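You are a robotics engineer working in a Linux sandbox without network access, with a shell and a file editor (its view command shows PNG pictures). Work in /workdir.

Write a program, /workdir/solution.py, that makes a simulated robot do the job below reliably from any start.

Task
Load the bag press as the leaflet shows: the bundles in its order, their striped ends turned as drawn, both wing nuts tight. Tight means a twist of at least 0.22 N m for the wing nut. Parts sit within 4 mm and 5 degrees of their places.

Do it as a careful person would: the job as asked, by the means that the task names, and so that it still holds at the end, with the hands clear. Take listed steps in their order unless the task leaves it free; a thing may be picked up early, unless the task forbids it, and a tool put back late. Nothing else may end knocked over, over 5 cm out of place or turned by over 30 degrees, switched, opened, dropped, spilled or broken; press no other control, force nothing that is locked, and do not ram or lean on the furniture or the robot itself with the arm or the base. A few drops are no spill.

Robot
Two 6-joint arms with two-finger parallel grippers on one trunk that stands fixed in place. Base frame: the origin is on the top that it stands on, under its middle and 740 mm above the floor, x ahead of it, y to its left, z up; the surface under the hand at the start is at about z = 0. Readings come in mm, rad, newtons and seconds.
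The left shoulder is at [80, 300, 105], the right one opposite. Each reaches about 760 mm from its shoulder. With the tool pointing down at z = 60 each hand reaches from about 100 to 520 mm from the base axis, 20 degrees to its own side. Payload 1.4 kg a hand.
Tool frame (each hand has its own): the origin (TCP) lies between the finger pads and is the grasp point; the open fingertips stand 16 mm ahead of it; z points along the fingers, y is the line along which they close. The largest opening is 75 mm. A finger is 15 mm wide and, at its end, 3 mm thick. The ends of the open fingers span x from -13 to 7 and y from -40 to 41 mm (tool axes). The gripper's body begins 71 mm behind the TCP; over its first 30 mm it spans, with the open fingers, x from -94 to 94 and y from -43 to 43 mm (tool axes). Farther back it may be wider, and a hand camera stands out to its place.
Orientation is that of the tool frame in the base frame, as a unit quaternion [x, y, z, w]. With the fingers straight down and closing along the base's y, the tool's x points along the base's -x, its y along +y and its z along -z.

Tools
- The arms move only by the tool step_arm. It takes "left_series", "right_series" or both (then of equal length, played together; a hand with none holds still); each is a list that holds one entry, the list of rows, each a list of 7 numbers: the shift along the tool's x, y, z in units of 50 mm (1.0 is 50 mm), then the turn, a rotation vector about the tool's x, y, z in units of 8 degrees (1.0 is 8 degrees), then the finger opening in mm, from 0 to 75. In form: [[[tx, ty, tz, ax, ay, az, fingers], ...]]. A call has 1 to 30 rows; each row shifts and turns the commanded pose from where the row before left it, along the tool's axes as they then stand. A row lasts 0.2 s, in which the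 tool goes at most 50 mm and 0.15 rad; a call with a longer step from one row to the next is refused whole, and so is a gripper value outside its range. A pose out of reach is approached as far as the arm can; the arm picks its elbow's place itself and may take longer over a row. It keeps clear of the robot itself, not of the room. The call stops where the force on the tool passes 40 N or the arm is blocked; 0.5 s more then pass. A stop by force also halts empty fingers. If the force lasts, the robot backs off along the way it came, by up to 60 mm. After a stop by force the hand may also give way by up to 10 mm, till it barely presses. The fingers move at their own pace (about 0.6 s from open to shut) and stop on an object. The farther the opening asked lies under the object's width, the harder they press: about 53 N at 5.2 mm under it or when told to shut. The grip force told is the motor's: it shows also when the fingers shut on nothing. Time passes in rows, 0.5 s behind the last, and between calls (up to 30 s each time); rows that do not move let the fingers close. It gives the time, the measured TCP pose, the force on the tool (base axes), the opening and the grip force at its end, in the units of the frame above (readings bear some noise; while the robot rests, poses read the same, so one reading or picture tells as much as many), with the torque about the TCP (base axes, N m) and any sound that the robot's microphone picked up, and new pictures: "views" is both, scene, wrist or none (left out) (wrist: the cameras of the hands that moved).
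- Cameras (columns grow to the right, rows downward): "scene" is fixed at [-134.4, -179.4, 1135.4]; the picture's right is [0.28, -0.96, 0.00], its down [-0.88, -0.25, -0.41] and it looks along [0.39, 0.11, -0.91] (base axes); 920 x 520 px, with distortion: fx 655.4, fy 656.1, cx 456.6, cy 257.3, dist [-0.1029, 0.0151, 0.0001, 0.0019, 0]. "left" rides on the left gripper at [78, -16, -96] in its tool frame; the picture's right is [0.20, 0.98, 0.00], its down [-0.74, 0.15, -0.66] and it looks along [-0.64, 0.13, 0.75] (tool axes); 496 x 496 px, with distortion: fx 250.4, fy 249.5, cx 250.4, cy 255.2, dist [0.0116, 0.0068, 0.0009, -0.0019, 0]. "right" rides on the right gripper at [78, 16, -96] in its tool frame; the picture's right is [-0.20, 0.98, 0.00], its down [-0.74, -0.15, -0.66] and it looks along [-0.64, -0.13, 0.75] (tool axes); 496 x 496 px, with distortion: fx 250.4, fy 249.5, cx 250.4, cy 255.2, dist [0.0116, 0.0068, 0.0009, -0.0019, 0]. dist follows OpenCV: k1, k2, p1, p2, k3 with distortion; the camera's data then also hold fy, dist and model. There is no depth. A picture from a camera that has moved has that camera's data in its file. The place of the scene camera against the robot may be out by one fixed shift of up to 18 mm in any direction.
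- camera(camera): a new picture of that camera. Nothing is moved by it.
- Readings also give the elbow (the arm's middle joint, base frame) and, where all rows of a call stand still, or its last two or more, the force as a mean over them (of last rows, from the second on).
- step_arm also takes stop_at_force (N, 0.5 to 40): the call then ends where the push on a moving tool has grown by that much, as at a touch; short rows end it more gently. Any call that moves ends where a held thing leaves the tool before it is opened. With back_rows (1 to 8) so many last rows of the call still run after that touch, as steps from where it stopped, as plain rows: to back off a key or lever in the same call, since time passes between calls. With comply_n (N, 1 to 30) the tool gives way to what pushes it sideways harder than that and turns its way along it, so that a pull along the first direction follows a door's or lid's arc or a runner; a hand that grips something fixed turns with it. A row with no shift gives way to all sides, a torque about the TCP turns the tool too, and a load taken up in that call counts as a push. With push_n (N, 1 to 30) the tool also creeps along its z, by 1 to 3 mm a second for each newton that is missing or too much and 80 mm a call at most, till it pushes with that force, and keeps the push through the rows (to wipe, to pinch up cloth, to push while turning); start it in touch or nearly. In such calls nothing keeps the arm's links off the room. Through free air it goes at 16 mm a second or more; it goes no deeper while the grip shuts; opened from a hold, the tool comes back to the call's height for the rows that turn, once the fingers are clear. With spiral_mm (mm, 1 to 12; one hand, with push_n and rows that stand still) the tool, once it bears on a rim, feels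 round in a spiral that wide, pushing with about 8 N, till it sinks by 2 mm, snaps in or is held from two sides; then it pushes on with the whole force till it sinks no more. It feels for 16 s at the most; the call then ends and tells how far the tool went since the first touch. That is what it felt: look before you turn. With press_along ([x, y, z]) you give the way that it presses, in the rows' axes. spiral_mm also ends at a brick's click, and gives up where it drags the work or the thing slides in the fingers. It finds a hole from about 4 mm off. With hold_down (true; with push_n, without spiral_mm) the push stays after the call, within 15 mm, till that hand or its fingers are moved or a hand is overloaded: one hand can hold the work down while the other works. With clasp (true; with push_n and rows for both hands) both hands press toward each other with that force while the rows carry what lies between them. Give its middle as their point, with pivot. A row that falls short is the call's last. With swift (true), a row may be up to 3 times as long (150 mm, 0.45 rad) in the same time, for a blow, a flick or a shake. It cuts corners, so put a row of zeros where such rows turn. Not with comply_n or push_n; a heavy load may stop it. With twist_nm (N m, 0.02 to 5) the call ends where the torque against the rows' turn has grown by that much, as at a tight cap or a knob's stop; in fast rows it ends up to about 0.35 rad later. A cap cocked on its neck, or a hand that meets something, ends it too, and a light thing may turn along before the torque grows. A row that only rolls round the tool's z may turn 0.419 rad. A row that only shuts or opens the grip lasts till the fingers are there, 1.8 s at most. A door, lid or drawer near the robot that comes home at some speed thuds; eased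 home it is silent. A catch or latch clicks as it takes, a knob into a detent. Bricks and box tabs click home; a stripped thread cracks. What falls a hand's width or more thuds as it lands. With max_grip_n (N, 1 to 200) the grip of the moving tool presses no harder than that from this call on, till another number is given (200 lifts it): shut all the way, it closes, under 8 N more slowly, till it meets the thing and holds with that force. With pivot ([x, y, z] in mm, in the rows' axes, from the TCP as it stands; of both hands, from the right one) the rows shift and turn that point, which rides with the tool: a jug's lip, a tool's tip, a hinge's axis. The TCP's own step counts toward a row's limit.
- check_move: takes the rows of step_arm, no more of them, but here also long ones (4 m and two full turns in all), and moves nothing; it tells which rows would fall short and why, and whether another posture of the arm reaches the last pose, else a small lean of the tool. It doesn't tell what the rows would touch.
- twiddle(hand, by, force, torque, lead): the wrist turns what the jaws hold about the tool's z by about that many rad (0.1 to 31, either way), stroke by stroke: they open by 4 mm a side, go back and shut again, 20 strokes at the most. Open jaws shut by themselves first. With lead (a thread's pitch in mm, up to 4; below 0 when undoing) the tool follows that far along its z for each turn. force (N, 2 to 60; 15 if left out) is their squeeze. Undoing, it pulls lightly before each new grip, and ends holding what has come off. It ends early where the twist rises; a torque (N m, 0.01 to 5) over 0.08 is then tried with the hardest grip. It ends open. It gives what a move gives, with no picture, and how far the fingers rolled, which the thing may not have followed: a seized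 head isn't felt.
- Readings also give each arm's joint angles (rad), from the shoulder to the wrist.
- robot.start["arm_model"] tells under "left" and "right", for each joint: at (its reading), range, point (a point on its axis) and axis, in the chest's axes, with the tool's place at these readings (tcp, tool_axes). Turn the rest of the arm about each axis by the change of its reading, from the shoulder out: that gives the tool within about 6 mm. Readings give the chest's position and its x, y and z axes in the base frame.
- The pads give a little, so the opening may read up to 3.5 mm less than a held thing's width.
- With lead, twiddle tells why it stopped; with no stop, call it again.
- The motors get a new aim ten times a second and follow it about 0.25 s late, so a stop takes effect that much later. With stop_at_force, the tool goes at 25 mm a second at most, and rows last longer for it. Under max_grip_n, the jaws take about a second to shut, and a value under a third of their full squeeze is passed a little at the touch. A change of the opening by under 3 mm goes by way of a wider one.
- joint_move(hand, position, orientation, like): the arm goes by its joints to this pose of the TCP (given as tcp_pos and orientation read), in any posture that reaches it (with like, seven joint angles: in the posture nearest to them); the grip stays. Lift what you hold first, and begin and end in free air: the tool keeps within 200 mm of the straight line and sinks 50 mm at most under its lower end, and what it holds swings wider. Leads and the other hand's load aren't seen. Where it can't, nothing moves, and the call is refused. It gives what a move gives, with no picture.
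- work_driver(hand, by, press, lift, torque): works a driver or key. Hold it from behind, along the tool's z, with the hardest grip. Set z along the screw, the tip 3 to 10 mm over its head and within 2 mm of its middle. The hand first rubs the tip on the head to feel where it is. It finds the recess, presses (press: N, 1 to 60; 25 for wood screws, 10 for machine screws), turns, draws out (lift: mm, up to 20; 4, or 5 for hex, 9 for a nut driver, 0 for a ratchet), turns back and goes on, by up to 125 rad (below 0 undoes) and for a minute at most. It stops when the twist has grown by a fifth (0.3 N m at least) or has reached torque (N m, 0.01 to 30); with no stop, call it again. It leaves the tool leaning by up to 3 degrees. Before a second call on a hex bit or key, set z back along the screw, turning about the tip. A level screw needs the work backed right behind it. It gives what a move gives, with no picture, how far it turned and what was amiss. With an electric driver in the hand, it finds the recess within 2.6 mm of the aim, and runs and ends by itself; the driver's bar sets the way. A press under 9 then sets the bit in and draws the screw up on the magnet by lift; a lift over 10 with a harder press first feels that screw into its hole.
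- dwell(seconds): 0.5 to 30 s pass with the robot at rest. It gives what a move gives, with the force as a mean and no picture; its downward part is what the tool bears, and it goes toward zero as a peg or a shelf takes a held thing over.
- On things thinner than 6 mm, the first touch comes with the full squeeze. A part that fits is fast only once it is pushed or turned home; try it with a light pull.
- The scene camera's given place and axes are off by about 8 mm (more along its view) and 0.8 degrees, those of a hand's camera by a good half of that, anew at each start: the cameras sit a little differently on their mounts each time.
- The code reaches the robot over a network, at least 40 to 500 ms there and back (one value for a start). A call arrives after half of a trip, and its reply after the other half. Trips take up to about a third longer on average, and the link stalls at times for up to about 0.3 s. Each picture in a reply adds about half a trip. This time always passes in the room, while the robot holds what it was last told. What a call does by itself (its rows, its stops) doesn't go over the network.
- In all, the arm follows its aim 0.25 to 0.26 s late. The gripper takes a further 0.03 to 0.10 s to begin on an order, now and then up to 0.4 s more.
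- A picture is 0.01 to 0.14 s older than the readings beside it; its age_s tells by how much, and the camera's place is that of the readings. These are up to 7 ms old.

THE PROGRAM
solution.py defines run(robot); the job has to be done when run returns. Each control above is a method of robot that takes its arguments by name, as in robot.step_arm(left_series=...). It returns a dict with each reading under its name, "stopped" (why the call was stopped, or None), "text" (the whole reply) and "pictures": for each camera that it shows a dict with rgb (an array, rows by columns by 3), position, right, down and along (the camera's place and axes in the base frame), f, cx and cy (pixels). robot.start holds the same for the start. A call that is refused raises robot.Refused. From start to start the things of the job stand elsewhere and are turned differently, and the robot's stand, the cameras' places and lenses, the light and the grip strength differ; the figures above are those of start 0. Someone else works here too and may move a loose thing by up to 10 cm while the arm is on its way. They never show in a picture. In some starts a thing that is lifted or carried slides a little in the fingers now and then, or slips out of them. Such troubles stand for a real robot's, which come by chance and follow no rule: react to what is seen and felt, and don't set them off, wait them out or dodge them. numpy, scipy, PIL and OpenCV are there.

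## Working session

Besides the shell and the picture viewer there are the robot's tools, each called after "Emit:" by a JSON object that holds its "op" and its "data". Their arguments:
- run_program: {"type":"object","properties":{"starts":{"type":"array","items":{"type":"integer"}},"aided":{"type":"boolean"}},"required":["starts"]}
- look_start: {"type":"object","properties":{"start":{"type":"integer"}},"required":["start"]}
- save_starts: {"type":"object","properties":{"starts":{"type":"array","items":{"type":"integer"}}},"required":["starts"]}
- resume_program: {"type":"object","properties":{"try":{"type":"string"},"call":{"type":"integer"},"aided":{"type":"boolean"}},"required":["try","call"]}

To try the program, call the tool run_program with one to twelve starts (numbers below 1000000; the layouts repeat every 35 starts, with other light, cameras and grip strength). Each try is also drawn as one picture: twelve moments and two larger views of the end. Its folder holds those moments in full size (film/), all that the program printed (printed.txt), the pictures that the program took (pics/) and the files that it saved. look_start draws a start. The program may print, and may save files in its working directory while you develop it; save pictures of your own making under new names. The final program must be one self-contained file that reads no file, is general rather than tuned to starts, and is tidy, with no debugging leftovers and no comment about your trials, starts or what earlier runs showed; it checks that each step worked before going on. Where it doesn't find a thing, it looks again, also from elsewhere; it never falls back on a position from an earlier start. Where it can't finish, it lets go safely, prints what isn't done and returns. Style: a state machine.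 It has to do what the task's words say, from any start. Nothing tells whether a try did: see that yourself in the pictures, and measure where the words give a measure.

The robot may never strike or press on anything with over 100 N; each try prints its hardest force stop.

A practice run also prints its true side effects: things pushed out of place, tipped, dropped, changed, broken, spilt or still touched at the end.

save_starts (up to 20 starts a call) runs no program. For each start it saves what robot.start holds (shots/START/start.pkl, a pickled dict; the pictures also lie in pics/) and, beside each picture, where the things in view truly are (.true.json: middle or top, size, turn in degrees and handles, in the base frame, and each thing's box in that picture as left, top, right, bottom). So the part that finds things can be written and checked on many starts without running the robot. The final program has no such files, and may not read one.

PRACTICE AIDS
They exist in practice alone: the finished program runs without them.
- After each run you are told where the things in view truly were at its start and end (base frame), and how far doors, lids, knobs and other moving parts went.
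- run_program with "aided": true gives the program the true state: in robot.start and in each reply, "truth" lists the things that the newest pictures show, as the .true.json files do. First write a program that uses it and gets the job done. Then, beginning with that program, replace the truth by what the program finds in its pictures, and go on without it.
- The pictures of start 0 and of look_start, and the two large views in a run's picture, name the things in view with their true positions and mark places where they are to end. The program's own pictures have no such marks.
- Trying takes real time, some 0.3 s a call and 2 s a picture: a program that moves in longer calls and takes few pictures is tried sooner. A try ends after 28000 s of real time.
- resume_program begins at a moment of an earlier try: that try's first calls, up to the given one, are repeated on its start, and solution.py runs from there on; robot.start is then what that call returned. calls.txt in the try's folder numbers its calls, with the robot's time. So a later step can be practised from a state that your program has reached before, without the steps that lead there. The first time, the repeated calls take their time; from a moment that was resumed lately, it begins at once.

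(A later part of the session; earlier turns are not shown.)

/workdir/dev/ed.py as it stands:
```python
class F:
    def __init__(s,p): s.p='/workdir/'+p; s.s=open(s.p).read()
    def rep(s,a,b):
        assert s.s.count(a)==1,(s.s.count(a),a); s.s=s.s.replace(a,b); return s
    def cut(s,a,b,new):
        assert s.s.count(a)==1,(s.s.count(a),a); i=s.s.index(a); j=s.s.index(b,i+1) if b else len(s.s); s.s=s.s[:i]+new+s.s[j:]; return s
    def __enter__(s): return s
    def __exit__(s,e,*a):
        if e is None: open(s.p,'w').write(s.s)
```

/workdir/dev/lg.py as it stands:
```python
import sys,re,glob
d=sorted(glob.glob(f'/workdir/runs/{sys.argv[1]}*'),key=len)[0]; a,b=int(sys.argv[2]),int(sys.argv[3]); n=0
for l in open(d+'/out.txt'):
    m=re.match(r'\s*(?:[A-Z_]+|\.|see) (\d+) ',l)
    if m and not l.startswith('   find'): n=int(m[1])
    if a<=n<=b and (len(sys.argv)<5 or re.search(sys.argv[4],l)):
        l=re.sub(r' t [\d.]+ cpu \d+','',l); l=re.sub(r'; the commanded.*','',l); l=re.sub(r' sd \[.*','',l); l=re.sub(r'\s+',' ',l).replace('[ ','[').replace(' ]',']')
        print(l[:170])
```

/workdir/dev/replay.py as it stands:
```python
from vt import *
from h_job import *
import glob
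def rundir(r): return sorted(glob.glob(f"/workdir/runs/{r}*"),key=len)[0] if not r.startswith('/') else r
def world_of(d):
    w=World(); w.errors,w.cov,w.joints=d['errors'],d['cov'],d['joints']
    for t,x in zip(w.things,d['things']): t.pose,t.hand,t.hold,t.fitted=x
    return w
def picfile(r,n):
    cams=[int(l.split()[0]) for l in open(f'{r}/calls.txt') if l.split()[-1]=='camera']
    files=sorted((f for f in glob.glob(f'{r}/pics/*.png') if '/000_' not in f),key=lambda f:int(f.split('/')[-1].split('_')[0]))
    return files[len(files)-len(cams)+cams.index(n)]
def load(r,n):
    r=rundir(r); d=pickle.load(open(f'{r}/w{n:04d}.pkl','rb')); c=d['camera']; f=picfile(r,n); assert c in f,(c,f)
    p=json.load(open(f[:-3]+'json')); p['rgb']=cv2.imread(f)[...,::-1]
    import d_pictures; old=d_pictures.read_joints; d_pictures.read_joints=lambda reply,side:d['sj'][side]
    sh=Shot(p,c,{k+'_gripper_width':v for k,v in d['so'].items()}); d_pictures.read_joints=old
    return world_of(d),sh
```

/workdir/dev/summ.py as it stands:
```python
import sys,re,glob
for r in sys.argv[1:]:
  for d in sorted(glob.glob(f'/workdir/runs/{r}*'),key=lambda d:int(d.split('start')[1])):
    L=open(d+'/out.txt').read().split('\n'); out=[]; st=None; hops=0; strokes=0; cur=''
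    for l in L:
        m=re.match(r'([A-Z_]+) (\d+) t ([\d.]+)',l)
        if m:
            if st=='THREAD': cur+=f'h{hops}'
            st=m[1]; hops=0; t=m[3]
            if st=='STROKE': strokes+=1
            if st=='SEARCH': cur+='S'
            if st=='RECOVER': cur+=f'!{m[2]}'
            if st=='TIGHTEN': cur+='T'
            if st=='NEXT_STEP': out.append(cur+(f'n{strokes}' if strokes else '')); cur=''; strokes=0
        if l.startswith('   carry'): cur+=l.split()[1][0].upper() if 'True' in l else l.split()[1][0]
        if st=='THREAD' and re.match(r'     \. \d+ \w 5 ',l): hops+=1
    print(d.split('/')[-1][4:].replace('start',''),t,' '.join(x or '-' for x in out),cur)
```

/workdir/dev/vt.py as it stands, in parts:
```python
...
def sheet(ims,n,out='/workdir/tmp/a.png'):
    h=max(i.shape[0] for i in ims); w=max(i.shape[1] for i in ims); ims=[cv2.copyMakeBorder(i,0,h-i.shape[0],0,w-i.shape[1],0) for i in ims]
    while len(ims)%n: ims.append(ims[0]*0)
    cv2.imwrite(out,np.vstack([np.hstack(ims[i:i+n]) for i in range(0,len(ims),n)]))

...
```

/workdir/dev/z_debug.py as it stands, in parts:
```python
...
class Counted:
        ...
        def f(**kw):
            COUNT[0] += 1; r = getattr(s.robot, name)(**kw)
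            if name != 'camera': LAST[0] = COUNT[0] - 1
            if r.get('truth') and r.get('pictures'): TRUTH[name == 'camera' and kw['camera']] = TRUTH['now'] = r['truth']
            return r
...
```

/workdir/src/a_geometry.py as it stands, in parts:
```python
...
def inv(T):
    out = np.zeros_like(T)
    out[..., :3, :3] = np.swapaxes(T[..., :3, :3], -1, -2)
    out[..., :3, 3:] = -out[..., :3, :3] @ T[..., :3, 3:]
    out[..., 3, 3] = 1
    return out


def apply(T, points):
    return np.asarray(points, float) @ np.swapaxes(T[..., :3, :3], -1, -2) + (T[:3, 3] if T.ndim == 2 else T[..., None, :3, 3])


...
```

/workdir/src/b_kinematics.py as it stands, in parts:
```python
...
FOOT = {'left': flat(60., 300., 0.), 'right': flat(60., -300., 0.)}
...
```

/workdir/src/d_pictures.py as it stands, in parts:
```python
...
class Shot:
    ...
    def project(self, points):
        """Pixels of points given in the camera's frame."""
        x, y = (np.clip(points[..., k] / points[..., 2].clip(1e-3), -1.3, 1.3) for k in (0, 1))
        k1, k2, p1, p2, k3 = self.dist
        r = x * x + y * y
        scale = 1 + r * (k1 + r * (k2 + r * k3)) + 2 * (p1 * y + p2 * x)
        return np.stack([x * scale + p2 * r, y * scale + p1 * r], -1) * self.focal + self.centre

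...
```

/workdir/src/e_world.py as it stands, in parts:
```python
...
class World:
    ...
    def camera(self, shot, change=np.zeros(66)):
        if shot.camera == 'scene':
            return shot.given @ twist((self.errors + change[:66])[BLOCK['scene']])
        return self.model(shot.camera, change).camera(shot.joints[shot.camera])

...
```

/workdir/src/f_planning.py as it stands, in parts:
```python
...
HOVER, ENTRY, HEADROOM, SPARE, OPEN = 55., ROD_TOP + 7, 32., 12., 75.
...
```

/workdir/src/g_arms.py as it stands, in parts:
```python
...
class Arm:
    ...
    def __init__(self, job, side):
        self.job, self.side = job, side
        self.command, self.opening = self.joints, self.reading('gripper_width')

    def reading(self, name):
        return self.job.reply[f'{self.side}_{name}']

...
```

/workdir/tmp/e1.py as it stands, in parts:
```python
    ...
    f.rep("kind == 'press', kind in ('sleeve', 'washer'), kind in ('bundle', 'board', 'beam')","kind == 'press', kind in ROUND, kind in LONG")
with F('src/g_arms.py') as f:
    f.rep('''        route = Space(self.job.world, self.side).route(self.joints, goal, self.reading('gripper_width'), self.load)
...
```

Emit:
{"op": "run_program", "data": {"starts": [7,33,37,3,9,10,11,117,15,22], "aided": true}}

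```text
start 7: the program ran to its end; ended at 1873 s after 1275 calls; force stops 0; side effects: none; picture: runs/037_start7/film.png
truly, at the start (base frame, mm): orange bundle middle [330.0, 310.0, 10.0], turned -2.0 degrees; press board middle [366.0, -211.0, 5.0], turned -3.0 degrees; purple bundle middle [307.0, 213.0, 10.0], turned -1.0 degrees; press board middle [329.0, -313.0, 5.0], turned 0.0 degrees; pink bundle middle [219.0, 410.0, 10.0], turned 170.0 degrees; top beam middle [233.0, -437.0, 9.0], turned -179.0 degrees; spacer sleeve middle [469.0, 261.0, 15.0], turned 7.0 degrees; thick washer middle [199.0, -33.0, 4.0], turned 64.0 degrees; wing nut middle [130.0, -48.0, 13.0], turned 180.0 degrees; blotting paper ream middle [650.0, 440.0, 15.0], turned -88.0 degrees; leaflet middle [655.0, -69.0, 133.0], turned -93.0 degrees
truly, at the end (base frame, mm): orange bundle middle [330.0, -1.0, 40.0], turned -90.0 degrees; press board middle [329.0, 1.0, 82.0], turned 90.0 degrees; purple bundle middle [331.0, -1.0, 68.0], turned 90.0 degrees; press board middle [330.0, -1.0, 54.0], turned 90.0 degrees; pink bundle middle [330.0, 0.0, 97.0], turned -90.0 degrees; top beam middle [331.0, 0.0, 116.0], turned -90.0 degrees; spacer sleeve middle [330.0, -116.0, 140.0], turned 6.0 degrees; spacer sleeve middle [331.0, 115.0, 140.0], turned 78.0 degrees; thick washer middle [331.0, 115.0, 159.0], turned 104.0 degrees; thick washer middle [331.0, -115.0, 159.0], turned 37.0 degrees; wing nut middle [330.0, -115.0, 176.0], turned -9.0 degrees; wing nut middle [330.0, 115.0, 176.0], turned 13.0 degrees
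The leaflet shows: orange striped to the right, purple striped to the left, pink striped to the right
Setback in take: stopped in row 5 (right hand): the held thing left the tool; the commanded pose is now the measured one
Setback in thread: the board does not go onto the rods
Setback in thread: the arm fell short
Setback in bring: the arm fell short
The press is loaded and both nuts are tight.
t 1872.5 cpu 137

start 33: the program ran to its end; ended at 879 s after 475 calls; force stops 0; side effects: none; picture: runs/037_start33/film.png
truly, at the start (base frame, mm): orange bundle middle [393.0, 118.0, 10.0], turned -174.0 degrees; press board middle [326.0, -434.0, 5.0], turned 180.0 degrees; purple bundle middle [256.0, 289.0, 10.0], turned -152.0 degrees; press board middle [324.0, -531.0, 5.0], turned 8.0 degrees; pink bundle middle [117.0, -134.0, 10.0], turned -121.0 degrees; top beam middle [295.0, -634.0, 9.0], turned 1.0 degrees; spacer sleeve middle [471.0, -305.0, 15.0], turned 103.0 degrees; spacer sleeve middle [244.0, -357.0, 15.0], turned -105.0 degrees; thick washer middle [495.0, -35.0, 4.0], turned -32.0 degrees; thick washer middle [241.0, -124.0, 4.0], turned -102.0 degrees; wing nut middle [411.0, -108.0, 13.0], turned 87.0 degrees; wing nut middle [414.0, -279.0, 13.0], turned -97.0 degrees; leaflet middle [623.0, -292.0, 133.0], turned -85.0 degrees; blotting paper ream middle [650.0, 240.0, 15.0], turned -88.0 degrees
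truly, at the end (base frame, mm): orange bundle middle [329.0, -200.0, 40.0], turned -90.0 degrees; press board middle [329.0, -200.0, 55.0], turned -90.0 degrees; purple bundle middle [331.0, -199.0, 69.0], turned 90.0 degrees; press board middle [329.0, -201.0, 83.0], turned 90.0 degrees; pink bundle middle [151.0, -199.0, 10.0], turned -112.0 degrees; top beam middle [295.0, -634.0, 9.0], turned 1.0 degrees; spacer sleeve middle [471.0, -305.0, 15.0], turned 103.0 degrees; spacer sleeve middle [244.0, -357.0, 15.0], turned -105.0 degrees; thick washer middle [495.0, -35.0, 4.0], turned -32.0 degrees; thick washer middle [241.0, -124.0, 4.0], turned -102.0 degrees; wing nut middle [411.0, -108.0, 13.0], turned 87.0 degrees; wing nut middle [414.0, -279.0, 13.0], turned -97.0 degrees
The leaflet shows: orange striped to the right, purple striped to the left, pink striped to the right
Setback in bring: stopped in row 18 (left hand): the held thing left the tool; the commanded pose is now the measured one
Setback in descend: the hand does not get down to the part
Setback in lower: the arm fell short
Setback in release: the arm fell short
Setback in take: the pink bundle lies askew in the fingers
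Setback in bring: the pink bundle lies askew in the fingers
Setback in bring: the pink bundle lies askew in the fingers
Setback in bring: the pink bundle lies askew in the fingers
Setback in bring: the arm fell short
Setback in bring: the arm fell short
Setback in bring: the arm fell short
Setback in lower: the arm fell short
Not done: fit the pink bundle, fit the beam, fit the left sleeve, fit the right sleeve, fit the left washer, fit the right washer, fit the left nut, fit the right nut, tighten the nuts
t 879.3 cpu 75

start 37: the program ran to its end; ended at 17 s after 24 calls; force stops 0; side effects: none; picture: runs/037_start37/film.png
truly, at the start (base frame, mm): orange bundle middle [346.0, 320.0, 10.0], turned -11.0 degrees; press board middle [218.0, -192.0, 5.0], turned 173.0 degrees; purple bundle middle [309.0, 216.0, 10.0], turned 4.0 degrees; press board middle [455.0, -294.0, 5.0], turned 7.0 degrees; pink bundle middle [330.0, 470.0, 10.0], turned -12.0 degrees; top beam middle [283.0, -445.0, 9.0], turned 29.0 degrees; spacer sleeve middle [476.0, 231.0, 15.0], turned 154.0 degrees; spacer sleeve middle [386.0, -52.0, 15.0], turned 147.0 degrees; thick washer middle [430.0, 148.0, 4.0], turned 82.0 degrees; thick washer middle [148.0, -74.0, 4.0], turned 29.0 degrees; wing nut middle [472.0, -19.0, 13.0], turned -107.0 degrees; wing nut middle [228.0, 102.0, 13.0], turned -82.0 degrees; blotting paper ream middle [650.0, 440.0, 15.0], turned -88.0 degrees; leaflet middle [616.0, 4.0, 133.0], turned -91.0 degrees
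truly, at the end (base frame, mm): orange bundle middle [346.0, 320.0, 10.0], turned -11.0 degrees; press board middle [218.0, -192.0, 5.0], turned 173.0 degrees; purple bundle middle [309.0, 216.0, 10.0], turned 4.0 degrees; press board middle [455.0, -294.0, 5.0], turned 7.0 degrees; pink bundle middle [330.0, 470.0, 10.0], turned -12.0 degrees; top beam middle [283.0, -445.0, 9.0], turned 29.0 degrees; spacer sleeve middle [476.0, 231.0, 15.0], turned 154.0 degrees; spacer sleeve middle [386.0, -52.0, 15.0], turned 147.0 degrees; thick washer middle [430.0, 148.0, 4.0], turned 82.0 degrees; thick washer middle [148.0, -74.0, 4.0], turned 29.0 degrees; wing nut middle [472.0, -19.0, 13.0], turned -107.0 degrees; wing nut middle [228.0, 102.0, 13.0], turned -82.0 degrees; blotting paper ream middle [650.0, 440.0, 15.0], turned -88.0 degrees; leaflet middle [616.0, 4.0, 133.0], turned -91.0 degrees
Setback in begin: 75.1 is not a number from 0 to 75
Setback in recover: 75.1 is not a number from 0 to 75
Setback in recover: 75.1 is not a number from 0 to 75
Setback in recover: 75.1 is not a number from 0 to 75
Setback in recover: 75.1 is not a number from 0 to 75
Setback in recover: 75.1 is not a number from 0 to 75
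Setback in recover: 75.1 is not a number from 0 to 75
Setback in recover: 75.1 is not a number from 0 to 75
Setback in recover: 75.1 is not a number from 0 to 75
Setback in recover: 75.1 is not a number from 0 to 75
Setback in recover: 75.1 is not a number from 0 to 75
Not done: the whole job
t 16.6 cpu 1

start 3: the program ran to its end; ended at 841 s after 525 calls; force stops 0; side effects: none; picture: runs/037_start3/film.png
truly, at the start (base frame, mm): orange bundle middle [415.0, 293.0, 10.0], turned -27.0 degrees; press board middle [311.0, -174.0, 5.0], turned 1.0 degrees; purple bundle middle [223.0, 242.0, 10.0], turned -121.0 degrees; press board middle [407.0, -280.0, 5.0], turned -174.0 degrees; pink bundle middle [413.0, 481.0, 10.0], turned -132.0 degrees; top beam middle [493.0, -422.0, 9.0], turned -11.0 degrees; spacer sleeve middle [387.0, 79.0, 15.0], turned 32.0 degrees; spacer sleeve middle [245.0, 11.0, 15.0], turned -144.0 degrees; thick washer middle [138.0, 46.0, 4.0], turned -40.0 degrees; thick washer middle [208.0, -79.0, 4.0], turned -26.0 degrees; wing nut middle [424.0, 135.0, 13.0], turned 33.0 degrees; wing nut middle [446.0, 53.0, 13.0], turned 31.0 degrees; blotting paper ream middle [650.0, 490.0, 15.0], turned -88.0 degrees; leaflet middle [606.0, -9.0, 133.0], turned -91.0 degrees
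truly, at the end (base frame, mm): orange bundle middle [329.0, 50.0, 40.0], turned -89.0 degrees; press board middle [330.0, 50.0, 54.0], turned 90.0 degrees; purple bundle middle [331.0, 50.0, 69.0], turned 90.0 degrees; press board middle [330.0, 49.0, 83.0], turned -90.0 degrees; pink bundle middle [330.0, 51.0, 98.0], turned -90.0 degrees; top beam middle [331.0, 51.0, 117.0], turned 90.0 degrees; spacer sleeve middle [387.0, 79.0, 15.0], turned 32.0 degrees; spacer sleeve middle [331.0, 165.0, 141.0], turned 166.0 degrees; thick washer middle [138.0, 46.0, 4.0], turned -40.0 degrees; thick washer middle [208.0, -79.0, 4.0], turned -26.0 degrees; wing nut middle [424.0, 135.0, 13.0], turned 33.0 degrees; wing nut middle [446.0, 53.0, 13.0], turned 31.0 degrees
The leaflet shows: orange striped to the right, purple striped to the left, pink striped to the right
Not done: fit the right sleeve, fit the left washer, fit the right washer, fit the left nut, fit the right nut, tighten the nuts
t 840.9 cpu 98

start 9: the program ran to its end; ended at 1878 s after 1023 calls; force stops 0; side effects: none; picture: runs/037_start9/film.png
truly, at the start (base frame, mm): orange bundle middle [333.0, 264.0, 10.0], turned -177.0 degrees; press board middle [349.0, -310.0, 5.0], turned 0.0 degrees; purple bundle middle [344.0, 163.0, 10.0], turned 6.0 degrees; press board middle [347.0, -411.0, 5.0], turned -2.0 degrees; pink bundle middle [150.0, 149.0, 10.0], turned 74.0 degrees; top beam middle [339.0, -562.0, 9.0], turned -9.0 degrees; spacer sleeve middle [160.0, -25.0, 15.0], turned 69.0 degrees; spacer sleeve middle [453.0, -191.0, 15.0], turned 84.0 degrees; thick washer middle [439.0, -136.0, 4.0], turned 102.0 degrees; thick washer middle [223.0, -209.0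, 4.0], turned 113.0 degrees; wing nut middle [502.0, 123.0, 13.0], turned -99.0 degrees; wing nut middle [210.0, -46.0, 13.0], turned -78.0 degrees; blotting paper ream middle [650.0, 340.0, 15.0], turned -88.0 degrees; leaflet middle [650.0, -96.0, 133.0], turned -95.0 degrees
truly, at the end (base frame, mm): orange bundle middle [331.0, -100.0, 40.0], turned -90.0 degrees; press board middle [331.0, -101.0, 54.0], turned 90.0 degrees; purple bundle middle [331.0, -99.0, 68.0], turned 90.0 degrees; press board middle [330.0, -101.0, 82.0], turned 90.0 degrees; pink bundle middle [331.0, -100.0, 97.0], turned -90.0 degrees; top beam middle [331.0, -99.0, 116.0], turned 90.0 degrees; spacer sleeve middle [330.0, 16.0, 140.0], turned 3.0 degrees; spacer sleeve middle [329.0, -215.0, 139.0], turned 22.0 degrees; thick washer middle [331.0, 15.0, 159.0], turned 55.0 degrees; thick washer middle [331.0, -216.0, 158.0], turned -157.0 degrees; wing nut middle [330.0, -215.0, 175.0], turned 117.0 degrees; wing nut middle [330.0, 15.0, 176.0], turned -10.0 degrees
The leaflet shows: orange striped to the right, purple striped to the left, pink striped to the right
Setback in release: a pose is out of reach
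Setback in release: a pose is out of reach
The press is loaded and both nuts are tight.
t 1877.4 cpu 117

start 10: the program ran to its end; ended at 19 s after 24 calls; force stops 0; side effects: none; picture: runs/037_start10/film.png
truly, at the start (base frame, mm): orange bundle middle [252.0, 363.0, 10.0], turned 174.0 degrees; press board middle [395.0, -62.0, 5.0], turned 89.0 degrees; purple bundle middle [266.0, 267.0, 10.0], turned -5.0 degrees; press board middle [274.0, -307.0, 5.0], turned -4.0 degrees; pink bundle middle [421.0, 546.0, 10.0], turned -86.0 degrees; top beam middle [322.0, -410.0, 9.0], turned -172.0 degrees; spacer sleeve middle [456.0, 120.0, 15.0], turned -162.0 degrees; spacer sleeve middle [197.0, 149.0, 15.0], turned 157.0 degrees; thick washer middle [112.0, -109.0, 4.0], turned -59.0 degrees; thick washer middle [467.0, -186.0, 4.0], turned -9.0 degrees; wing nut middle [464.0, 240.0, 13.0], turned 100.0 degrees; wing nut middle [75.0, 56.0, 13.0], turned 70.0 degrees; blotting paper ream middle [600.0, 490.0, 15.0], turned -88.0 degrees; leaflet middle [599.0, 60.0, 133.0], turned -91.0 degrees
truly, at the end (base frame, mm): orange bundle middle [252.0, 363.0, 10.0], turned 174.0 degrees; press board middle [395.0, -62.0, 5.0], turned 89.0 degrees; purple bundle middle [266.0, 267.0, 10.0], turned -5.0 degrees; press board middle [274.0, -307.0, 5.0], turned -4.0 degrees; pink bundle middle [421.0, 546.0, 10.0], turned -86.0 degrees; top beam middle [322.0, -410.0, 9.0], turned -172.0 degrees; spacer sleeve middle [456.0, 120.0, 15.0], turned -162.0 degrees; spacer sleeve middle [197.0, 149.0, 15.0], turned 157.0 degrees; thick washer middle [112.0, -109.0, 4.0], turned -59.0 degrees; thick washer middle [467.0, -186.0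, 4.0], turned -9.0 degrees; wing nut middle [464.0, 240.0, 13.0], turned 100.0 degrees; wing nut middle [75.0, 56.0, 13.0], turned 70.0 degrees; blotting paper ream middle [600.0, 490.0, 15.0], turned -88.0 degrees; leaflet middle [599.0, 60.0, 133.0], turned -91.0 degrees
Setback in begin: 75.1 is not a number from 0 to 75
Setback in recover: 75.1 is not a number from 0 to 75
Setback in recover: 75.1 is not a number from 0 to 75
Setback in recover: 75.1 is not a number from 0 to 75
Setback in recover: 75.1 is not a number from 0 to 75
Setback in recover: 75.1 is not a number from 0 to 75
Setback in recover: 75.1 is not a number from 0 to 75
Setback in recover: 75.1 is not a number from 0 to 75
Setback in recover: 75.1 is not a number from 0 to 75
Setback in recover: 75.1 is not a number from 0 to 75
Setback in recover: 75.1 is not a number from 0 to 75
Not done: the whole job
t 18.6 cpu 1

start 11: the program ran to its end; ended at 1738 s after 1010 calls; force stops 0; side effects: none; picture: runs/037_start11/film.png
truly, at the start (base frame, mm): orange bundle middle [385.0, 410.0, 10.0], turned -10.0 degrees; press board middle [336.0, -98.0, 5.0], turned 13.0 degrees; purple bundle middle [252.0, 309.0, 10.0], turned 171.0 degrees; press board middle [354.0, -233.0, 5.0], turned 5.0 degrees; pink bundle middle [162.0, 471.0, 10.0], turned 136.0 degrees; top beam middle [468.0, -341.0, 9.0], turned 171.0 degrees; spacer sleeve middle [437.0, 97.0, 15.0], turned 106.0 degrees; spacer sleeve middle [165.0, 217.0, 15.0], turned -43.0 degrees; thick washer middle [170.0, 19.0, 4.0], turned -69.0 degrees; thick washer middle [430.0, 23.0, 4.0], turned -157.0 degrees; wing nut middle [455.0, 163.0, 13.0], turned 137.0 degrees; wing nut middle [236.0, 81.0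, 13.0], turned -80.0 degrees; leaflet middle [655.0, 109.0, 133.0], turned -88.0 degrees; blotting paper ream middle [650.0, 540.0, 15.0], turned -88.0 degrees
truly, at the end (base frame, mm): orange bundle middle [331.0, 99.0, 40.0], turned -89.0 degrees; press board middle [329.0, 100.0, 82.0], turned -90.0 degrees; purple bundle middle [330.0, 99.0, 68.0], turned 90.0 degrees; press board middle [331.0, 99.0, 54.0], turned 90.0 degrees; pink bundle middle [331.0, 100.0, 97.0], turned -89.0 degrees; top beam middle [331.0, 99.0, 116.0], turned -90.0 degrees; spacer sleeve middle [331.0, 215.0, 140.0], turned -177.0 degrees; spacer sleeve middle [330.0, -14.0, 140.0], turned -74.0 degrees; thick washer middle [330.0, -15.0, 159.0], turned -9.0 degrees; thick washer middle [331.0, 215.0, 159.0], turned -66.0 degrees; wing nut middle [330.0, 215.0, 176.0], turned -140.0 degrees; wing nut middle [330.0, -15.0, 176.0], turned -157.0 degrees
The leaflet shows: orange striped to the right, purple striped to the left, pink striped to the right
Setback in take: stopped in row 5 (left hand): the held thing left the tool; the commanded pose is now the measured one
Setback in bring: stopped in row 1 (left hand): the held thing left the tool; the commanded pose is now the measured one
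The press is loaded and both nuts are tight.
t 1737.5 cpu 96

start 117: the program ran to its end; ended at 1487 s after 835 calls; force stops 0; side effects: none; picture: runs/037_start117/film.png
truly, at the start (base frame, mm): orange bundle middle [300.0, 331.0, 10.0], turned 10.0 degrees; press board middle [325.0, -237.0, 5.0], turned -2.0 degrees; purple bundle middle [303.0, 218.0, 10.0], turned 18.0 degrees; press board middle [347.0, -331.0, 5.0], turned -1.0 degrees; pink bundle middle [309.0, 459.0, 10.0], turned 176.0 degrees; top beam middle [311.0, -447.0, 9.0], turned 161.0 degrees; spacer sleeve middle [220.0, -57.0, 15.0], turned -19.0 degrees; spacer sleeve middle [153.0, -97.0, 15.0], turned -91.0 degrees; thick washer middle [434.0, 43.0, 4.0], turned -118.0 degrees; thick washer middle [446.0, -18.0, 4.0], turned -34.0 degrees; wing nut middle [135.0, 137.0, 13.0], turned 78.0 degrees; wing nut middle [509.0, -83.0, 13.0], turned 99.0 degrees; blotting paper ream middle [650.0, 440.0, 15.0], turned -88.0 degrees; leaflet middle [654.0, -87.0, 133.0], turned -89.0 degrees
truly, at the end (base frame, mm): orange bundle middle [330.0, -1.0, 40.0], turned -90.0 degrees; press board middle [331.0, 1.0, 54.0], turned 90.0 degrees; purple bundle middle [330.0, 0.0, 68.0], turned 90.0 degrees; press board middle [331.0, 0.0, 82.0], turned 90.0 degrees; pink bundle middle [331.0, 1.0, 97.0], turned -90.0 degrees; top beam middle [331.0, 0.0, 116.0], turned -90.0 degrees; spacer sleeve middle [331.0, 115.0, 140.0], turned 20.0 degrees; spacer sleeve middle [330.0, -115.0, 140.0], turned -176.0 degrees; thick washer middle [331.0, 115.0, 159.0], turned -79.0 degrees; thick washer middle [330.0, -116.0, 159.0], turned -98.0 degrees; wing nut middle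 [330.0, 115.0, 176.0], turned -160.0 degrees; wing nut middle [330.0, -115.0, 176.0], turned -14.0 degrees
The leaflet shows: orange striped to the right, purple striped to the left, pink striped to the right
Setback in release: a pose is out of reach
The press is loaded and both nuts are tight.
t 1486.8 cpu 91

start 15: the program ran to its end; ended at 1806 s after 996 calls; force stops 0; side effects: none; picture: runs/037_start15/film.png
truly, at the start (base frame, mm): orange bundle middle [435.0, 317.0, 10.0], turned 7.0 degrees; press board middle [400.0, -204.0, 5.0], turned -5.0 degrees; purple bundle middle [375.0, 213.0, 10.0], turned 7.0 degrees; press board middle [349.0, -336.0, 5.0], turned -8.0 degrees; pink bundle middle [306.0, 425.0, 10.0], turned 18.0 degrees; top beam middle [329.0, -498.0, 9.0], turned -151.0 degrees; spacer sleeve middle [89.0, 79.0, 15.0], turned 70.0 degrees; spacer sleeve middle [107.0, -175.0, 15.0], turned 73.0 degrees; thick washer middle [243.0, -94.0, 4.0], turned 26.0 degrees; thick washer middle [118.0, -34.0, 4.0], turned -137.0 degrees; wing nut middle [190.0, 49.0, 13.0], turned 72.0 degrees; wing nut middle [455.0, -51.0, 13.0], turned 36.0 degrees; blotting paper ream middle [650.0, 440.0, 15.0], turned -88.0 degrees; leaflet middle [657.0, 8.0, 133.0], turned -90.0 degrees
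truly, at the end (base frame, mm): orange bundle middle [330.0, 1.0, 40.0], turned -90.0 degrees; press board middle [330.0, 0.0, 54.0], turned 90.0 degrees; purple bundle middle [331.0, 1.0, 68.0], turned 90.0 degrees; press board middle [331.0, -1.0, 82.0], turned 90.0 degrees; pink bundle middle [329.0, 0.0, 97.0], turned -90.0 degrees; top beam middle [329.0, -1.0, 116.0], turned -90.0 degrees; spacer sleeve middle [331.0, 115.0, 140.0], turned 70.0 degrees; spacer sleeve middle [330.0, -114.0, 139.0], turned 103.0 degrees; thick washer middle [331.0, 115.0, 159.0], turned 20.0 degrees; thick washer middle [331.0, -115.0, 158.0], turned 161.0 degrees; wing nut middle [330.0, 115.0, 176.0], turned 171.0 degrees; wing nut middle [330.0, -115.0, 175.0], turned -77.0 degrees
The leaflet shows: orange striped to the right, purple striped to the left, pink striped to the right
Setback in take: stopped in row 5 (right hand): the held thing left the tool; the commanded pose is now the measured one
Setback in descend: the arm fell short
Setback in descend: the arm fell short
Setback in descend: the arm fell short
Setback in bring: stopped in row 1 (right hand): the held thing left the tool; the commanded pose is now the measured one
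The press is loaded and both nuts are tight.
t 1805.5 cpu 109

start 22: the program ran to its end; ended at 1480 s after 944 calls; force stops 0; side effects: none; picture: runs/037_start22/film.png
truly, at the start (base frame, mm): orange bundle middle [387.0, 314.0, 10.0], turned -2.0 degrees; press board middle [358.0, -225.0, 5.0], turned 1.0 degrees; purple bundle middle [273.0, 234.0, 10.0], turned 1.0 degrees; press board middle [303.0, -315.0, 5.0], turned -7.0 degrees; pink bundle middle [421.0, 456.0, 10.0], turned -74.0 degrees; top beam middle [470.0, -485.0, 9.0], turned 12.0 degrees; spacer sleeve middle [511.0, 106.0, 15.0], turned 6.0 degrees; spacer sleeve middle [435.0, 71.0, 15.0], turned 44.0 degrees; thick washer middle [135.0, 115.0, 4.0], turned -14.0 degrees; thick washer middle [503.0, -115.0, 4.0], turned -107.0 degrees; wing nut middle [500.0, -43.0, 13.0], turned -109.0 degrees; wing nut middle [83.0, -116.0, 13.0], turned 112.0 degrees; blotting paper ream middle [650.0, 440.0, 15.0], turned -88.0 degrees; leaflet middle [652.0, 30.0, 133.0], turned -89.0 degrees
truly, at the end (base frame, mm): orange bundle middle [330.0, 1.0, 40.0], turned -89.0 degrees; press board middle [330.0, 0.0, 54.0], turned 90.0 degrees; purple bundle middle [331.0, 0.0, 68.0], turned 90.0 degrees; press board middle [331.0, 0.0, 82.0], turned 90.0 degrees; pink bundle middle [330.0, 0.0, 97.0], turned -90.0 degrees; top beam middle [331.0, 1.0, 116.0], turned 90.0 degrees; spacer sleeve middle [330.0, -114.0, 140.0], turned 19.0 degrees; spacer sleeve middle [330.0, 115.0, 140.0], turned 93.0 degrees; thick washer middle [331.0, 115.0, 159.0], turned 86.0 degrees; thick washer middle [331.0, -115.0, 159.0], turned -174.0 degrees; wing nut middle [330.0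, 115.0, 176.0], turned -89.0 degrees; wing nut middle [330.0, -115.0, 176.0], turned -33.0 degrees
The leaflet shows: orange striped to the right, purple striped to the left, pink striped to the right
The press is loaded and both nuts are tight.
t 1479.8 cpu 90
```

```bash
cd /workdir && python - <<'E'
import sys; sys.path.insert(0,'dev')
from ed import F
with F('src/g_arms.py') as f:
    f.rep("self.joints, self.reading('gripper_width')\n\n    def reading","self.joints, OPEN\n\n    def reading")
E
python dev/summ.py 037; grep -h -B3 'left the tool' runs/03[4-7]*/out.txt | grep -E '^(BRING|TAKE)|     \. .*left the' | sed -E 's/rel \[[^]]*\]//; s/lag .* stopped/ /; s/\(.*//' | cut -c1-130
```

```text
3 833.0 - L Rh9 L Rh5 lL Rh5 lLh4 SlSlSlSlSlSlSr
7 1866.4 - L R!113SRh5 lL SRh18!487Rh5!540!543h7 lL Rh4 Lh4 Lh5 Lh2 Rh2 Lh5 Rh1 Tn24 Tn23 Tn1 
9 1872.7 - lLLLLlLllRSR Rh4 rR Rh4 rR Rh4 Lh4!560 Rh4 Rh4!658 Rh2 Lh1 Rh1 Tn24 Tn23 Tn1 
10 18.6  !2!4!6!8!10!12!14!16!18!20
11 1732.3 - L!70SL lRh9 L Lh5 L Rh5 Lh5 Rh4 L!544SLh4 Lh5 Lh1 Rh1 Tn24 Tn23 Tn1 
15 1799.7 - L R!111SRh4 lL Rh6 L Rh5 Lh4 SRSRSL!489SL!503SL!522SRSLh5 Lh2 R!640SRh2 Lh1 Rh1 Tn25 Tn18 Tn1 
22 1474.5 - LlL Rh5 llL Rh4 L Rh4 Lh4 Lh5 Lh2 Rh7 Rh1 Rh1 Tn24 Tn23 Tn1 
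33 864.7 - R Rh4 l!192SllR Rh4 R!329SRL!387!395SL!416!422!427!432L!458!461!464
37 16.6  !2!4!6!8!10!12!14!16!18!20
117 1481.3 - L Rh4 lL Rh5 lL Rh5 Lh5 Rh5!476 Lh2 Rh2 Lh1 Rh1 Tn20 Tn18 Tn1 
TAKE 104 t 216.1 cpu 15 board [  21.6 -171.8   -0. ]  true [31.0, -172.0, 5.0] 176.0 0 0.0
     . 106 r 5 at [  21.5 -158.1   54.7]   in row 5 
BRING 469 t 595.4 cpu 55 washer [ 227.8 -137.5   52.5]  true [244.0, -158.0, 11.0] 155.0 18 1.0
     . 470 r 4 at [ 227.6 -137.7   52.8]   in row 1 
BRING 670 t 1017.5 cpu 79 nut [218.4 173.9  54. ]  true [203.0, 184.0, 67.0] -98.0 0 54.0
     . 671 r 6 at [247.7 137.  204.7]   in row 8 
TAKE 68 t 153.7 cpu 11 orange bundle [387.8 417.9  -0. ]  true [385.0, 410.0, 10.0] -10.0 0 0.0
     . 70 l 5 at [389.5 416.5  54.4]   in row 5 
BRING 543 t 842.8 cpu 70 washer [437.8  31.4  54.3]  true [451.0, 2.0, 5.0] -118.0 179 1.0
     . 544 l 4 at [438.1  31.5  56.5]   in row 1 
TAKE 109 t 216.4 cpu 18 board [ 396.4 -196.8   -0. ]  true [400.0, -204.0, 5.0] -5.0 0 0.0
     . 111 r 5 at [ 402.2 -200.7   54.6]   in row 5 
BRING 639 t 1034.9 cpu 87 washer [113.  -28.9  53.4]  true [122.0, -32.0, 4.0] -114.0 0 0.0
     . 640 r 4 at [113.3 -29.2  54.8]   in row 1 
BRING 191 t 377.9 cpu 33 purple bundle [250.7 292.9  54.4]  true [259.0, 289.0, 64.0] -151.0 0 54.0
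     . 192 l 2 at [252.1 231.8  55.6]   in row 18 
TAKE 111 t 195.6 cpu 19 board [ 372.5 -210.7   -0. ]  true [366.0, -211.0, 5.0] -3.0 0 0.0
     . 113 r 5 at [ 372.8 -209.7   52.6]   in row 5 
```

```bash
cd /workdir && grep -E '^[A-Z]|find|SLID|UNSEEN|carry' runs/037_start33/out.txt | awk '/left the tool/{p=1} p' | sed -E 's/rel \[[^]]*\]//' | cut -c1-150 | head -64
```

```text
PRINT Setback in bring: stopped in row 18 (left hand): the held thing left the tool; the commanded pose is now the measured one
RECOVER 192 t 384.3 cpu 33 purple bundle [252.1 231.8  55.6]  true [259.0, 289.0, 64.0] -151.0 0 54.0
SEARCH 195 t 390.5 cpu 33 
   find purple bundle 1 [245.2 258.6]
PLAN 197 t 395.9 cpu 33 purple bundle [245.2 258.6   0. ]  true [254.0, 253.0, 10.0] 122.0 0 0.0
APPROACH 197 t 395.9 cpu 34 purple bundle [245.2 258.6   0. ]  true [254.0, 253.0, 10.0] 122.0 0 0.0
   carry left False [   1.     0.   -21.    -0.    -0.  -179.1] [250. 175.   0.] roll 0
PLAN 200 t 401.9 cpu 34 purple bundle [246.2 256.6   0. ]  true [254.0, 253.0, 10.0] 122.0 0 0.0
APPROACH 200 t 401.9 cpu 35 purple bundle [246.2 256.6   0. ]  true [254.0, 253.0, 10.0] 122.0 0 0.0
   carry left False [   1.     0.   -21.    -0.    -0.  -179.1] [250. 175.   0.] roll 0
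DESCEND 203 t 405.6 cpu 36 purple bundle [246.1 256.4   0. ]  true [254.0, 253.0, 10.0] 122.0 0 0.0
TAKE 211 t 417.1 cpu 36 purple bundle [246.5 256.6   0. ]  true [254.0, 253.0, 10.0] 122.0 0 0.0
BRING 215 t 421.7 cpu 37 purple bundle [247.6 255.6  54.6]  true [256.0, 252.0, 64.0] 122.0 0 54.0
LOWER 218 t 427.1 cpu 38 purple bundle [248.6 175.6  56.3]  true [256.0, 172.0, 66.0] 40.0 0 56.0
RELEASE 220 t 433.8 cpu 38 purple bundle [249.6 175.3  -0.3]  true [256.0, 172.0, 66.0] 40.0 0 56.0
PLAN 224 t 438.2 cpu 38 purple bundle [248.8 175.4   0.1]  true [256.0, 171.0, 10.0] 39.0 0 0.0
APPROACH 224 t 438.2 cpu 39 purple bundle [248.8 175.4   0.1]  true [256.0, 171.0, 10.0] 39.0 0 0.0
   carry right True [-53.2   0.  -22.1   0.  -35.8   0. ] [ 327.7 -195.5   59. ] roll 0
DESCEND 230 t 456.0 cpu 39 purple bundle [248.5 174.7   0. ]  true [256.0, 171.0, 10.0] 39.0 0 0.0
TAKE 237 t 465.9 cpu 39 purple bundle [248.5 174.8   0.1]  true [256.0, 171.0, 10.0] 39.0 0 0.0
BRING 241 t 470.4 cpu 40 purple bundle [248.4 175.4  51.2]  true [257.0, 172.0, 61.0] 39.0 0 50.0
LOWER 245 t 479.6 cpu 41 purple bundle [ 326.1 -197.2  182. ]  true [331.0, -200.0, 226.0] 90.0 2 215.0
RELEASE 254 t 494.4 cpu 42 purple bundle [ 328.  -194.7   59.2]  true [326.0, -201.0, 90.0] 90.0 1 79.0
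INSPECT 258 t 498.0 cpu 42 purple bundle [ 328.1 -194.3   58.8]  true [331.0, -199.0, 69.0] 90.0 0 59.0
NEXT_STEP 261 t 505.4 cpu 42 purple bundle [ 328.1 -195.2   58.8]  true [331.0, -199.0, 69.0] 90.0 0 59.0
PLAN 261 t 505.4 cpu 42 
APPROACH 261 t 505.4 cpu 42 board [ 326.2 -528.    -0. ]  true [324.0, -531.0, 5.0] 8.0 0 0.0
   carry right True [-54.    0.  -19.3   0.  -31.8   0. ] [ 327.6 -195.6   79. ] roll -0
DESCEND 265 t 512.1 cpu 43 board [ 326.1 -528.    -0. ]  true [324.0, -531.0, 5.0] 8.0 0 0.0
TAKE 272 t 521.5 cpu 43 board [ 326.7 -527.5   -0. ]  true [324.0, -531.0, 5.0] 8.0 0 0.0
BRING 276 t 525.9 cpu 44 board [ 326.9 -525.8   51.1]  true [325.0, -530.0, 56.0] 8.0 0 51.0
THREAD 282 t 535.0 cpu 45 board [ 328.1 -194.6  185.2]  true [330.0, -200.0, 190.0] 90.0 0 184.0
LOWER 314 t 577.2 cpu 49 board [ 328.  -195.3  121.9]  true [330.0, -201.0, 127.0] 90.0 0 122.0
RELEASE 316 t 583.6 cpu 49 board [ 327.1 -196.    78.3]  true [329.0, -200.0, 55.0] -90.0 0 50.0
INSPECT 320 t 587.8 cpu 50 board [ 326.8 -196.3   78.9]  true [329.0, -201.0, 83.0] 90.0 0 79.0
NEXT_STEP 320 t 587.8 cpu 50 board [ 326.8 -196.3   78.9]  true [329.0, -201.0, 83.0] 90.0 0 79.0
PLAN 320 t 587.8 cpu 50 
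APPROACH 320 t 587.8 cpu 50 pink bundle [ 113.3 -132.5   -0. ]  true [117.0, -134.0, 10.0] -121.0 0 0.0
   carry right True [  54.     0.   -22.3  -49.4   -0.  -172.1] [ 327.7 -195.5   88. ] roll 0
DESCEND 324 t 594.7 cpu 50 pink bundle [ 113.6 -131.9   -0. ]  true [117.0, -134.0, 10.0] -121.0 0 0.0
PRINT Setback in descend: the hand does not get down to the part
RECOVER 329 t 603.7 cpu 51 pink bundle [ 113.6 -132.2   -0. ]  true [117.0, -134.0, 10.0] -121.0 0 0.0
SEARCH 331 t 607.9 cpu 51 
   find pink bundle 1 None
   find pink bundle 1 None
   find pink bundle 1 [ 113.5 -132.1]
PLAN 336 t 622.0 cpu 52 pink bundle [ 113.5 -132.1   -0. ]  true [117.0, -134.0, 10.0] -121.0 0 0.0
APPROACH 336 t 622.0 cpu 52 pink bundle [ 113.5 -132.1   -0. ]  true [117.0, -134.0, 10.0] -121.0 0 0.0
   carry right True [  55.6    0.   -22.5  -37.2   -0.  -175.2] [ 327.7 -195.5   88. ] roll 0
DESCEND 340 t 634.2 cpu 53 pink bundle [ 113.6 -132.2   -0. ]  true [117.0, -134.0, 10.0] -121.0 0 0.0
TAKE 348 t 645.6 cpu 53 pink bundle [ 112.9 -132.5    0. ]  true [117.0, -134.0, 10.0] -121.0 0 0.0
   SLID 351 [ -7.9   0.6 -16.4  -0.5  16.2   0.2]
BRING 352 t 650.1 cpu 54 pink bundle [ 116.1 -125.2   37.6]  true [119.0, -129.0, 47.0] -121.0 17 12.0
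   SLID 354 [ -5.3   0.3 -14.2  -0.   13.1   0.2]
LOWER 355 t 654.6 cpu 56 pink bundle [ 119.1 -118.7   39.8]  true [122.0, -123.0, 48.0] -120.0 16 13.0
RELEASE 357 t 661.6 cpu 56 pink bundle [ 107.1 -143.8    3.7]  true [122.0, -123.0, 48.0] -120.0 16 13.0
PLAN 361 t 665.7 cpu 56 pink bundle [ 106.8 -144.7    0.1]  true [110.0, -146.0, 10.0] -120.0 0 0.0
APPROACH 361 t 665.7 cpu 57 pink bundle [ 106.8 -144.7    0.1]  true [110.0, -146.0, 10.0] -120.0 0 0.0
   carry left True [ 37.6   0.  -21.8   0.  -39.8   0. ] [ 327.6 -195.3   88. ] roll 4
DESCEND 366 t 681.9 cpu 57 pink bundle [ 107.3 -144.4    0.1]  true [110.0, -146.0, 10.0] -120.0 0 0.0
TAKE 378 t 698.6 cpu 58 pink bundle [ 106.4 -145.8    0. ]  true [110.0, -146.0, 10.0] -120.0 0 0.0
   SLID 381 [-4.4  0.9 -8.  -0.3 13.5 -0.8]
BRING 382 t 703.2 cpu 59 pink bundle [ 110.4 -129.7   34.7]  true [114.0, -134.0, 45.0] -120.0 16 10.0
   UNSEEN 384 [0. 0. 0. 0. 0. 0.]
```

```bash
cd /workdir && python dev/lg.py 037_start33 324 330 | cut -c1-150 | grep '^ \. '; python dev/lg.py 037_start33 346 355 | cut -c1-150| grep '^ \. ';  python dev/lg.py 037_start33 378 390 | cut -c1-150| grep '^ \. '; python - <<'E'
import sys; sys.path.insert(0,'dev')
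from replay import *
d=rundir('037_start33'); R=lambda n:cv2.imread(picfile(d,n))
ims=[R(n)[110:400,200:560] for n in (323,352,382,385)]+[cv2.resize(R(n),(290,290)) for n in (351,381)]
sheet(ims,3)
E
```

```text
 . 325 r 3 at [140.7 -85.5 43.8] lag [-0.2 0. 1.4] F [0.2 -0.1 2.3] Mz 0.0 w 63.8 
 . 327 r 5 at [140.5 -85.7 32.1] lag [-0.4 -0. 0.7] F [0. 1.5 0.7] Mz 0.0 w 63.8 
 . 328 r 4 at [140.1 -85.1 26.3] lag [-0.8 0.6 1.6] F [0.2 -1.4 1.8] Mz 0.05 w 63.8 
 . 329 r 3 at [140. -85.2 26.2] lag [-1.3 0.8 5.] F [0.3 -1.1 1.1] Mz 0.03 w 63.8 
 . 346 r 4 at [141.4 -83.5 25.2] lag [-1.4 1.5 1.6] F [0.2 0.2 1.9] Mz 0.0 w 63.8 
 . 347 r 2 at [141.1 -83.7 22.9] lag [-1.7 1.6 2.1] F [0.8 0.2 1.9] Mz 0.03 w 63.8 
 . 349 r 4 at [141.5 -83.1 22.5] lag [0.7 1.8 1.7] F [1.9 0. 0.] Mz 0.02 w 51.3 
 . 350 r 5 at [111.4 -131.4 54.7] lag [-0.9 0.6 -0.3] F [-0.1 -1.5 -5.1] Mz 0.01 w 51.3 
 . 353 r 4 at [115.4 -124.4 54.2] lag [2.8 6.5 0.7] F [-2.6 -3.4 -5.9] Mz -0.04 w 51.3 
 . 379 l 4 at [127.5 -112.4 21.4] lag [-0.9 -0.6 1.1] F [0.7 -0.8 2.5] Mz 0.03 w 51.3 
 . 380 l 5 at [108.4 -133.9 43.4] lag [1.3 10.9 -9.5] F [-0.4 -1.1 -8.2] Mz -0.02 w 51.3 
 . 383 l 4 at [106.7 -141.3 48.8] lag [-1.1 4.2 -6.] F [1.1 0.1 -0.1] Mz 0.05 w 51.3 
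 . 386 l 6 at [98.4 -162.9 27.8] lag [-6.6 -16.2 15.7] F [0.7 0.1 5.7] Mz 0.03 w 51.3 
 . 387 l 5 at [103. -165. 5.4] lag [-3.1 -17.7 22.4] F [0.7 9.9 37.5] Mz -0.11 w 51.3 
 . 389 l 7 at [101.3 -154.7 30.3] lag [-1.6 9.1 -22.7] F [0.3 -0.8 -5.3] Mz 0.01 w 51.3 
 . 390 l 2 at [106.5 -137.2 40.6] lag [-0.5 7.6 -12.6] F [-0.5 -0.9 -6.7] Mz 0.01 w 51.3 
```

View /workdir/tmp/a.png

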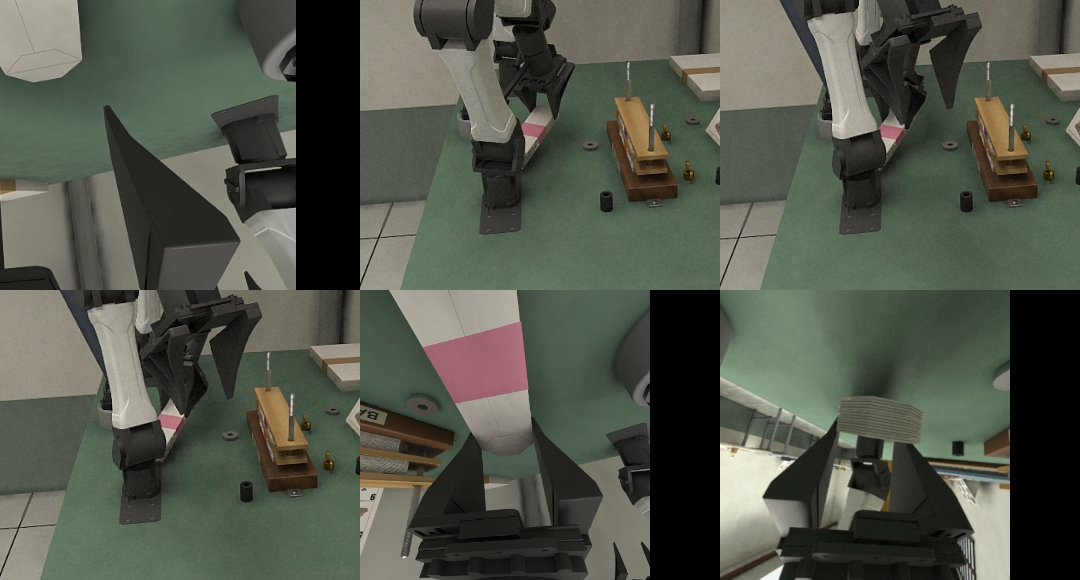

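```bash
cd /workdir && python - <<'E'
import sys; sys.path.insert(0,'dev')
from replay import *
ims=[]
for r,n,side in (('037_start33',323,'left'),('037_start33',352,'right'),('037_start7',5,'left')):
    w,sh=load(r,n); im=(255*(np.clip(sh.rgb[...,::-1],0,255)/255)**.7).astype(np.uint8).copy()
    if r[-1]=='7': w=load(r,60)[0] if os.path.exists(rundir(r)+'/w0060.pkl') else w
    for z,c in ((0,(255,0,0)),(31,(0,0,255))):
        P=apply(FOOT[side],[(-36,-100,z),(36,-100,z),(36,100,z),(-36,100,z)]); uv=sh.project(apply(inv(w.camera(sh)),P))
        cv2.polylines(im,[np.int32(uv*8)],True,c,1,cv2.LINE_AA,3)
    m=uv.mean(0); ims.append(cv2.resize(cv2.getRectSubPix(im,(150,150),(float(m[0]),float(m[1]))),(330,330),interpolation=cv2.INTER_CUBIC)) if False else None
    ims.append(cv2.resize(cv2.getRectSubPix(im,(170,170),(float(m[0]),float(m[1]))),(330,330),interpolation=cv2.INTER_CUBIC))
    if len(ims)==2: break
sheet(ims,2)
E
grep -E '^[A-Z]|find|carry|see.*sle' runs/037_start3/out.txt | awk '/^SEARCH/{p=1} p' | sed -E 's/rel \[[^]]*\]//; s/ t [0-9.]+ cpu [0-9]+//' | cut -c1-150 | head -30
```

```text
SEARCH 464 
   find sleeve 1 None
   find sleeve 1 [383.4  75.1]
PLAN 469 
APPROACH 469 sleeve [383.4  75.1  -0. ]  true [387.0, 79.0, 15.0] 32.0 0 0.0
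   carry left False [ -5.1  -1.8 -35.4   9.1   5.7  19.5] [460. -35.   0.] roll 0
   find sleeve 1 None
PLAN 472 
SEARCH 472 
   find sleeve 1 None
   find sleeve 1 [384.2  74.5]
PLAN 477 sleeve [384.2  74.5  -0. ]  true [387.0, 79.0, 15.0] 32.0 0 0.0
APPROACH 477 sleeve [384.2  74.5  -0. ]  true [387.0, 79.0, 15.0] 32.0 0 0.0
   carry left False [   2.7    4.7  -35.4   10.2   -8.  -119.3] [425. -70.   0.] roll 0
   find sleeve 1 None
PLAN 480 
SEARCH 480 
   find sleeve 1 None
   find sleeve 1 [383.8  74.8]
PLAN 484 sleeve [383.8  74.8  -0. ]  true [387.0, 79.0, 15.0] 32.0 0 0.0
APPROACH 484 sleeve [383.8  74.8  -0. ]  true [387.0, 79.0, 15.0] 32.0 0 0.0
   carry left False [   5.1    1.8  -35.4    8.   -12.9 -158.9] [460. -35.   0.] roll 0
   find sleeve 1 None
PLAN 487 
SEARCH 487 
   find sleeve 1 None
   find sleeve 1 None
   find sleeve 1 [383.6  75.9]
PLAN 495 sleeve [383.6  75.9  -0. ]  true [387.0, 79.0, 15.0] 32.0 0 0.0
APPROACH 495 sleeve [383.6  75.9  -0. ]  true [387.0, 79.0, 15.0] 32.0 0 0.0
```

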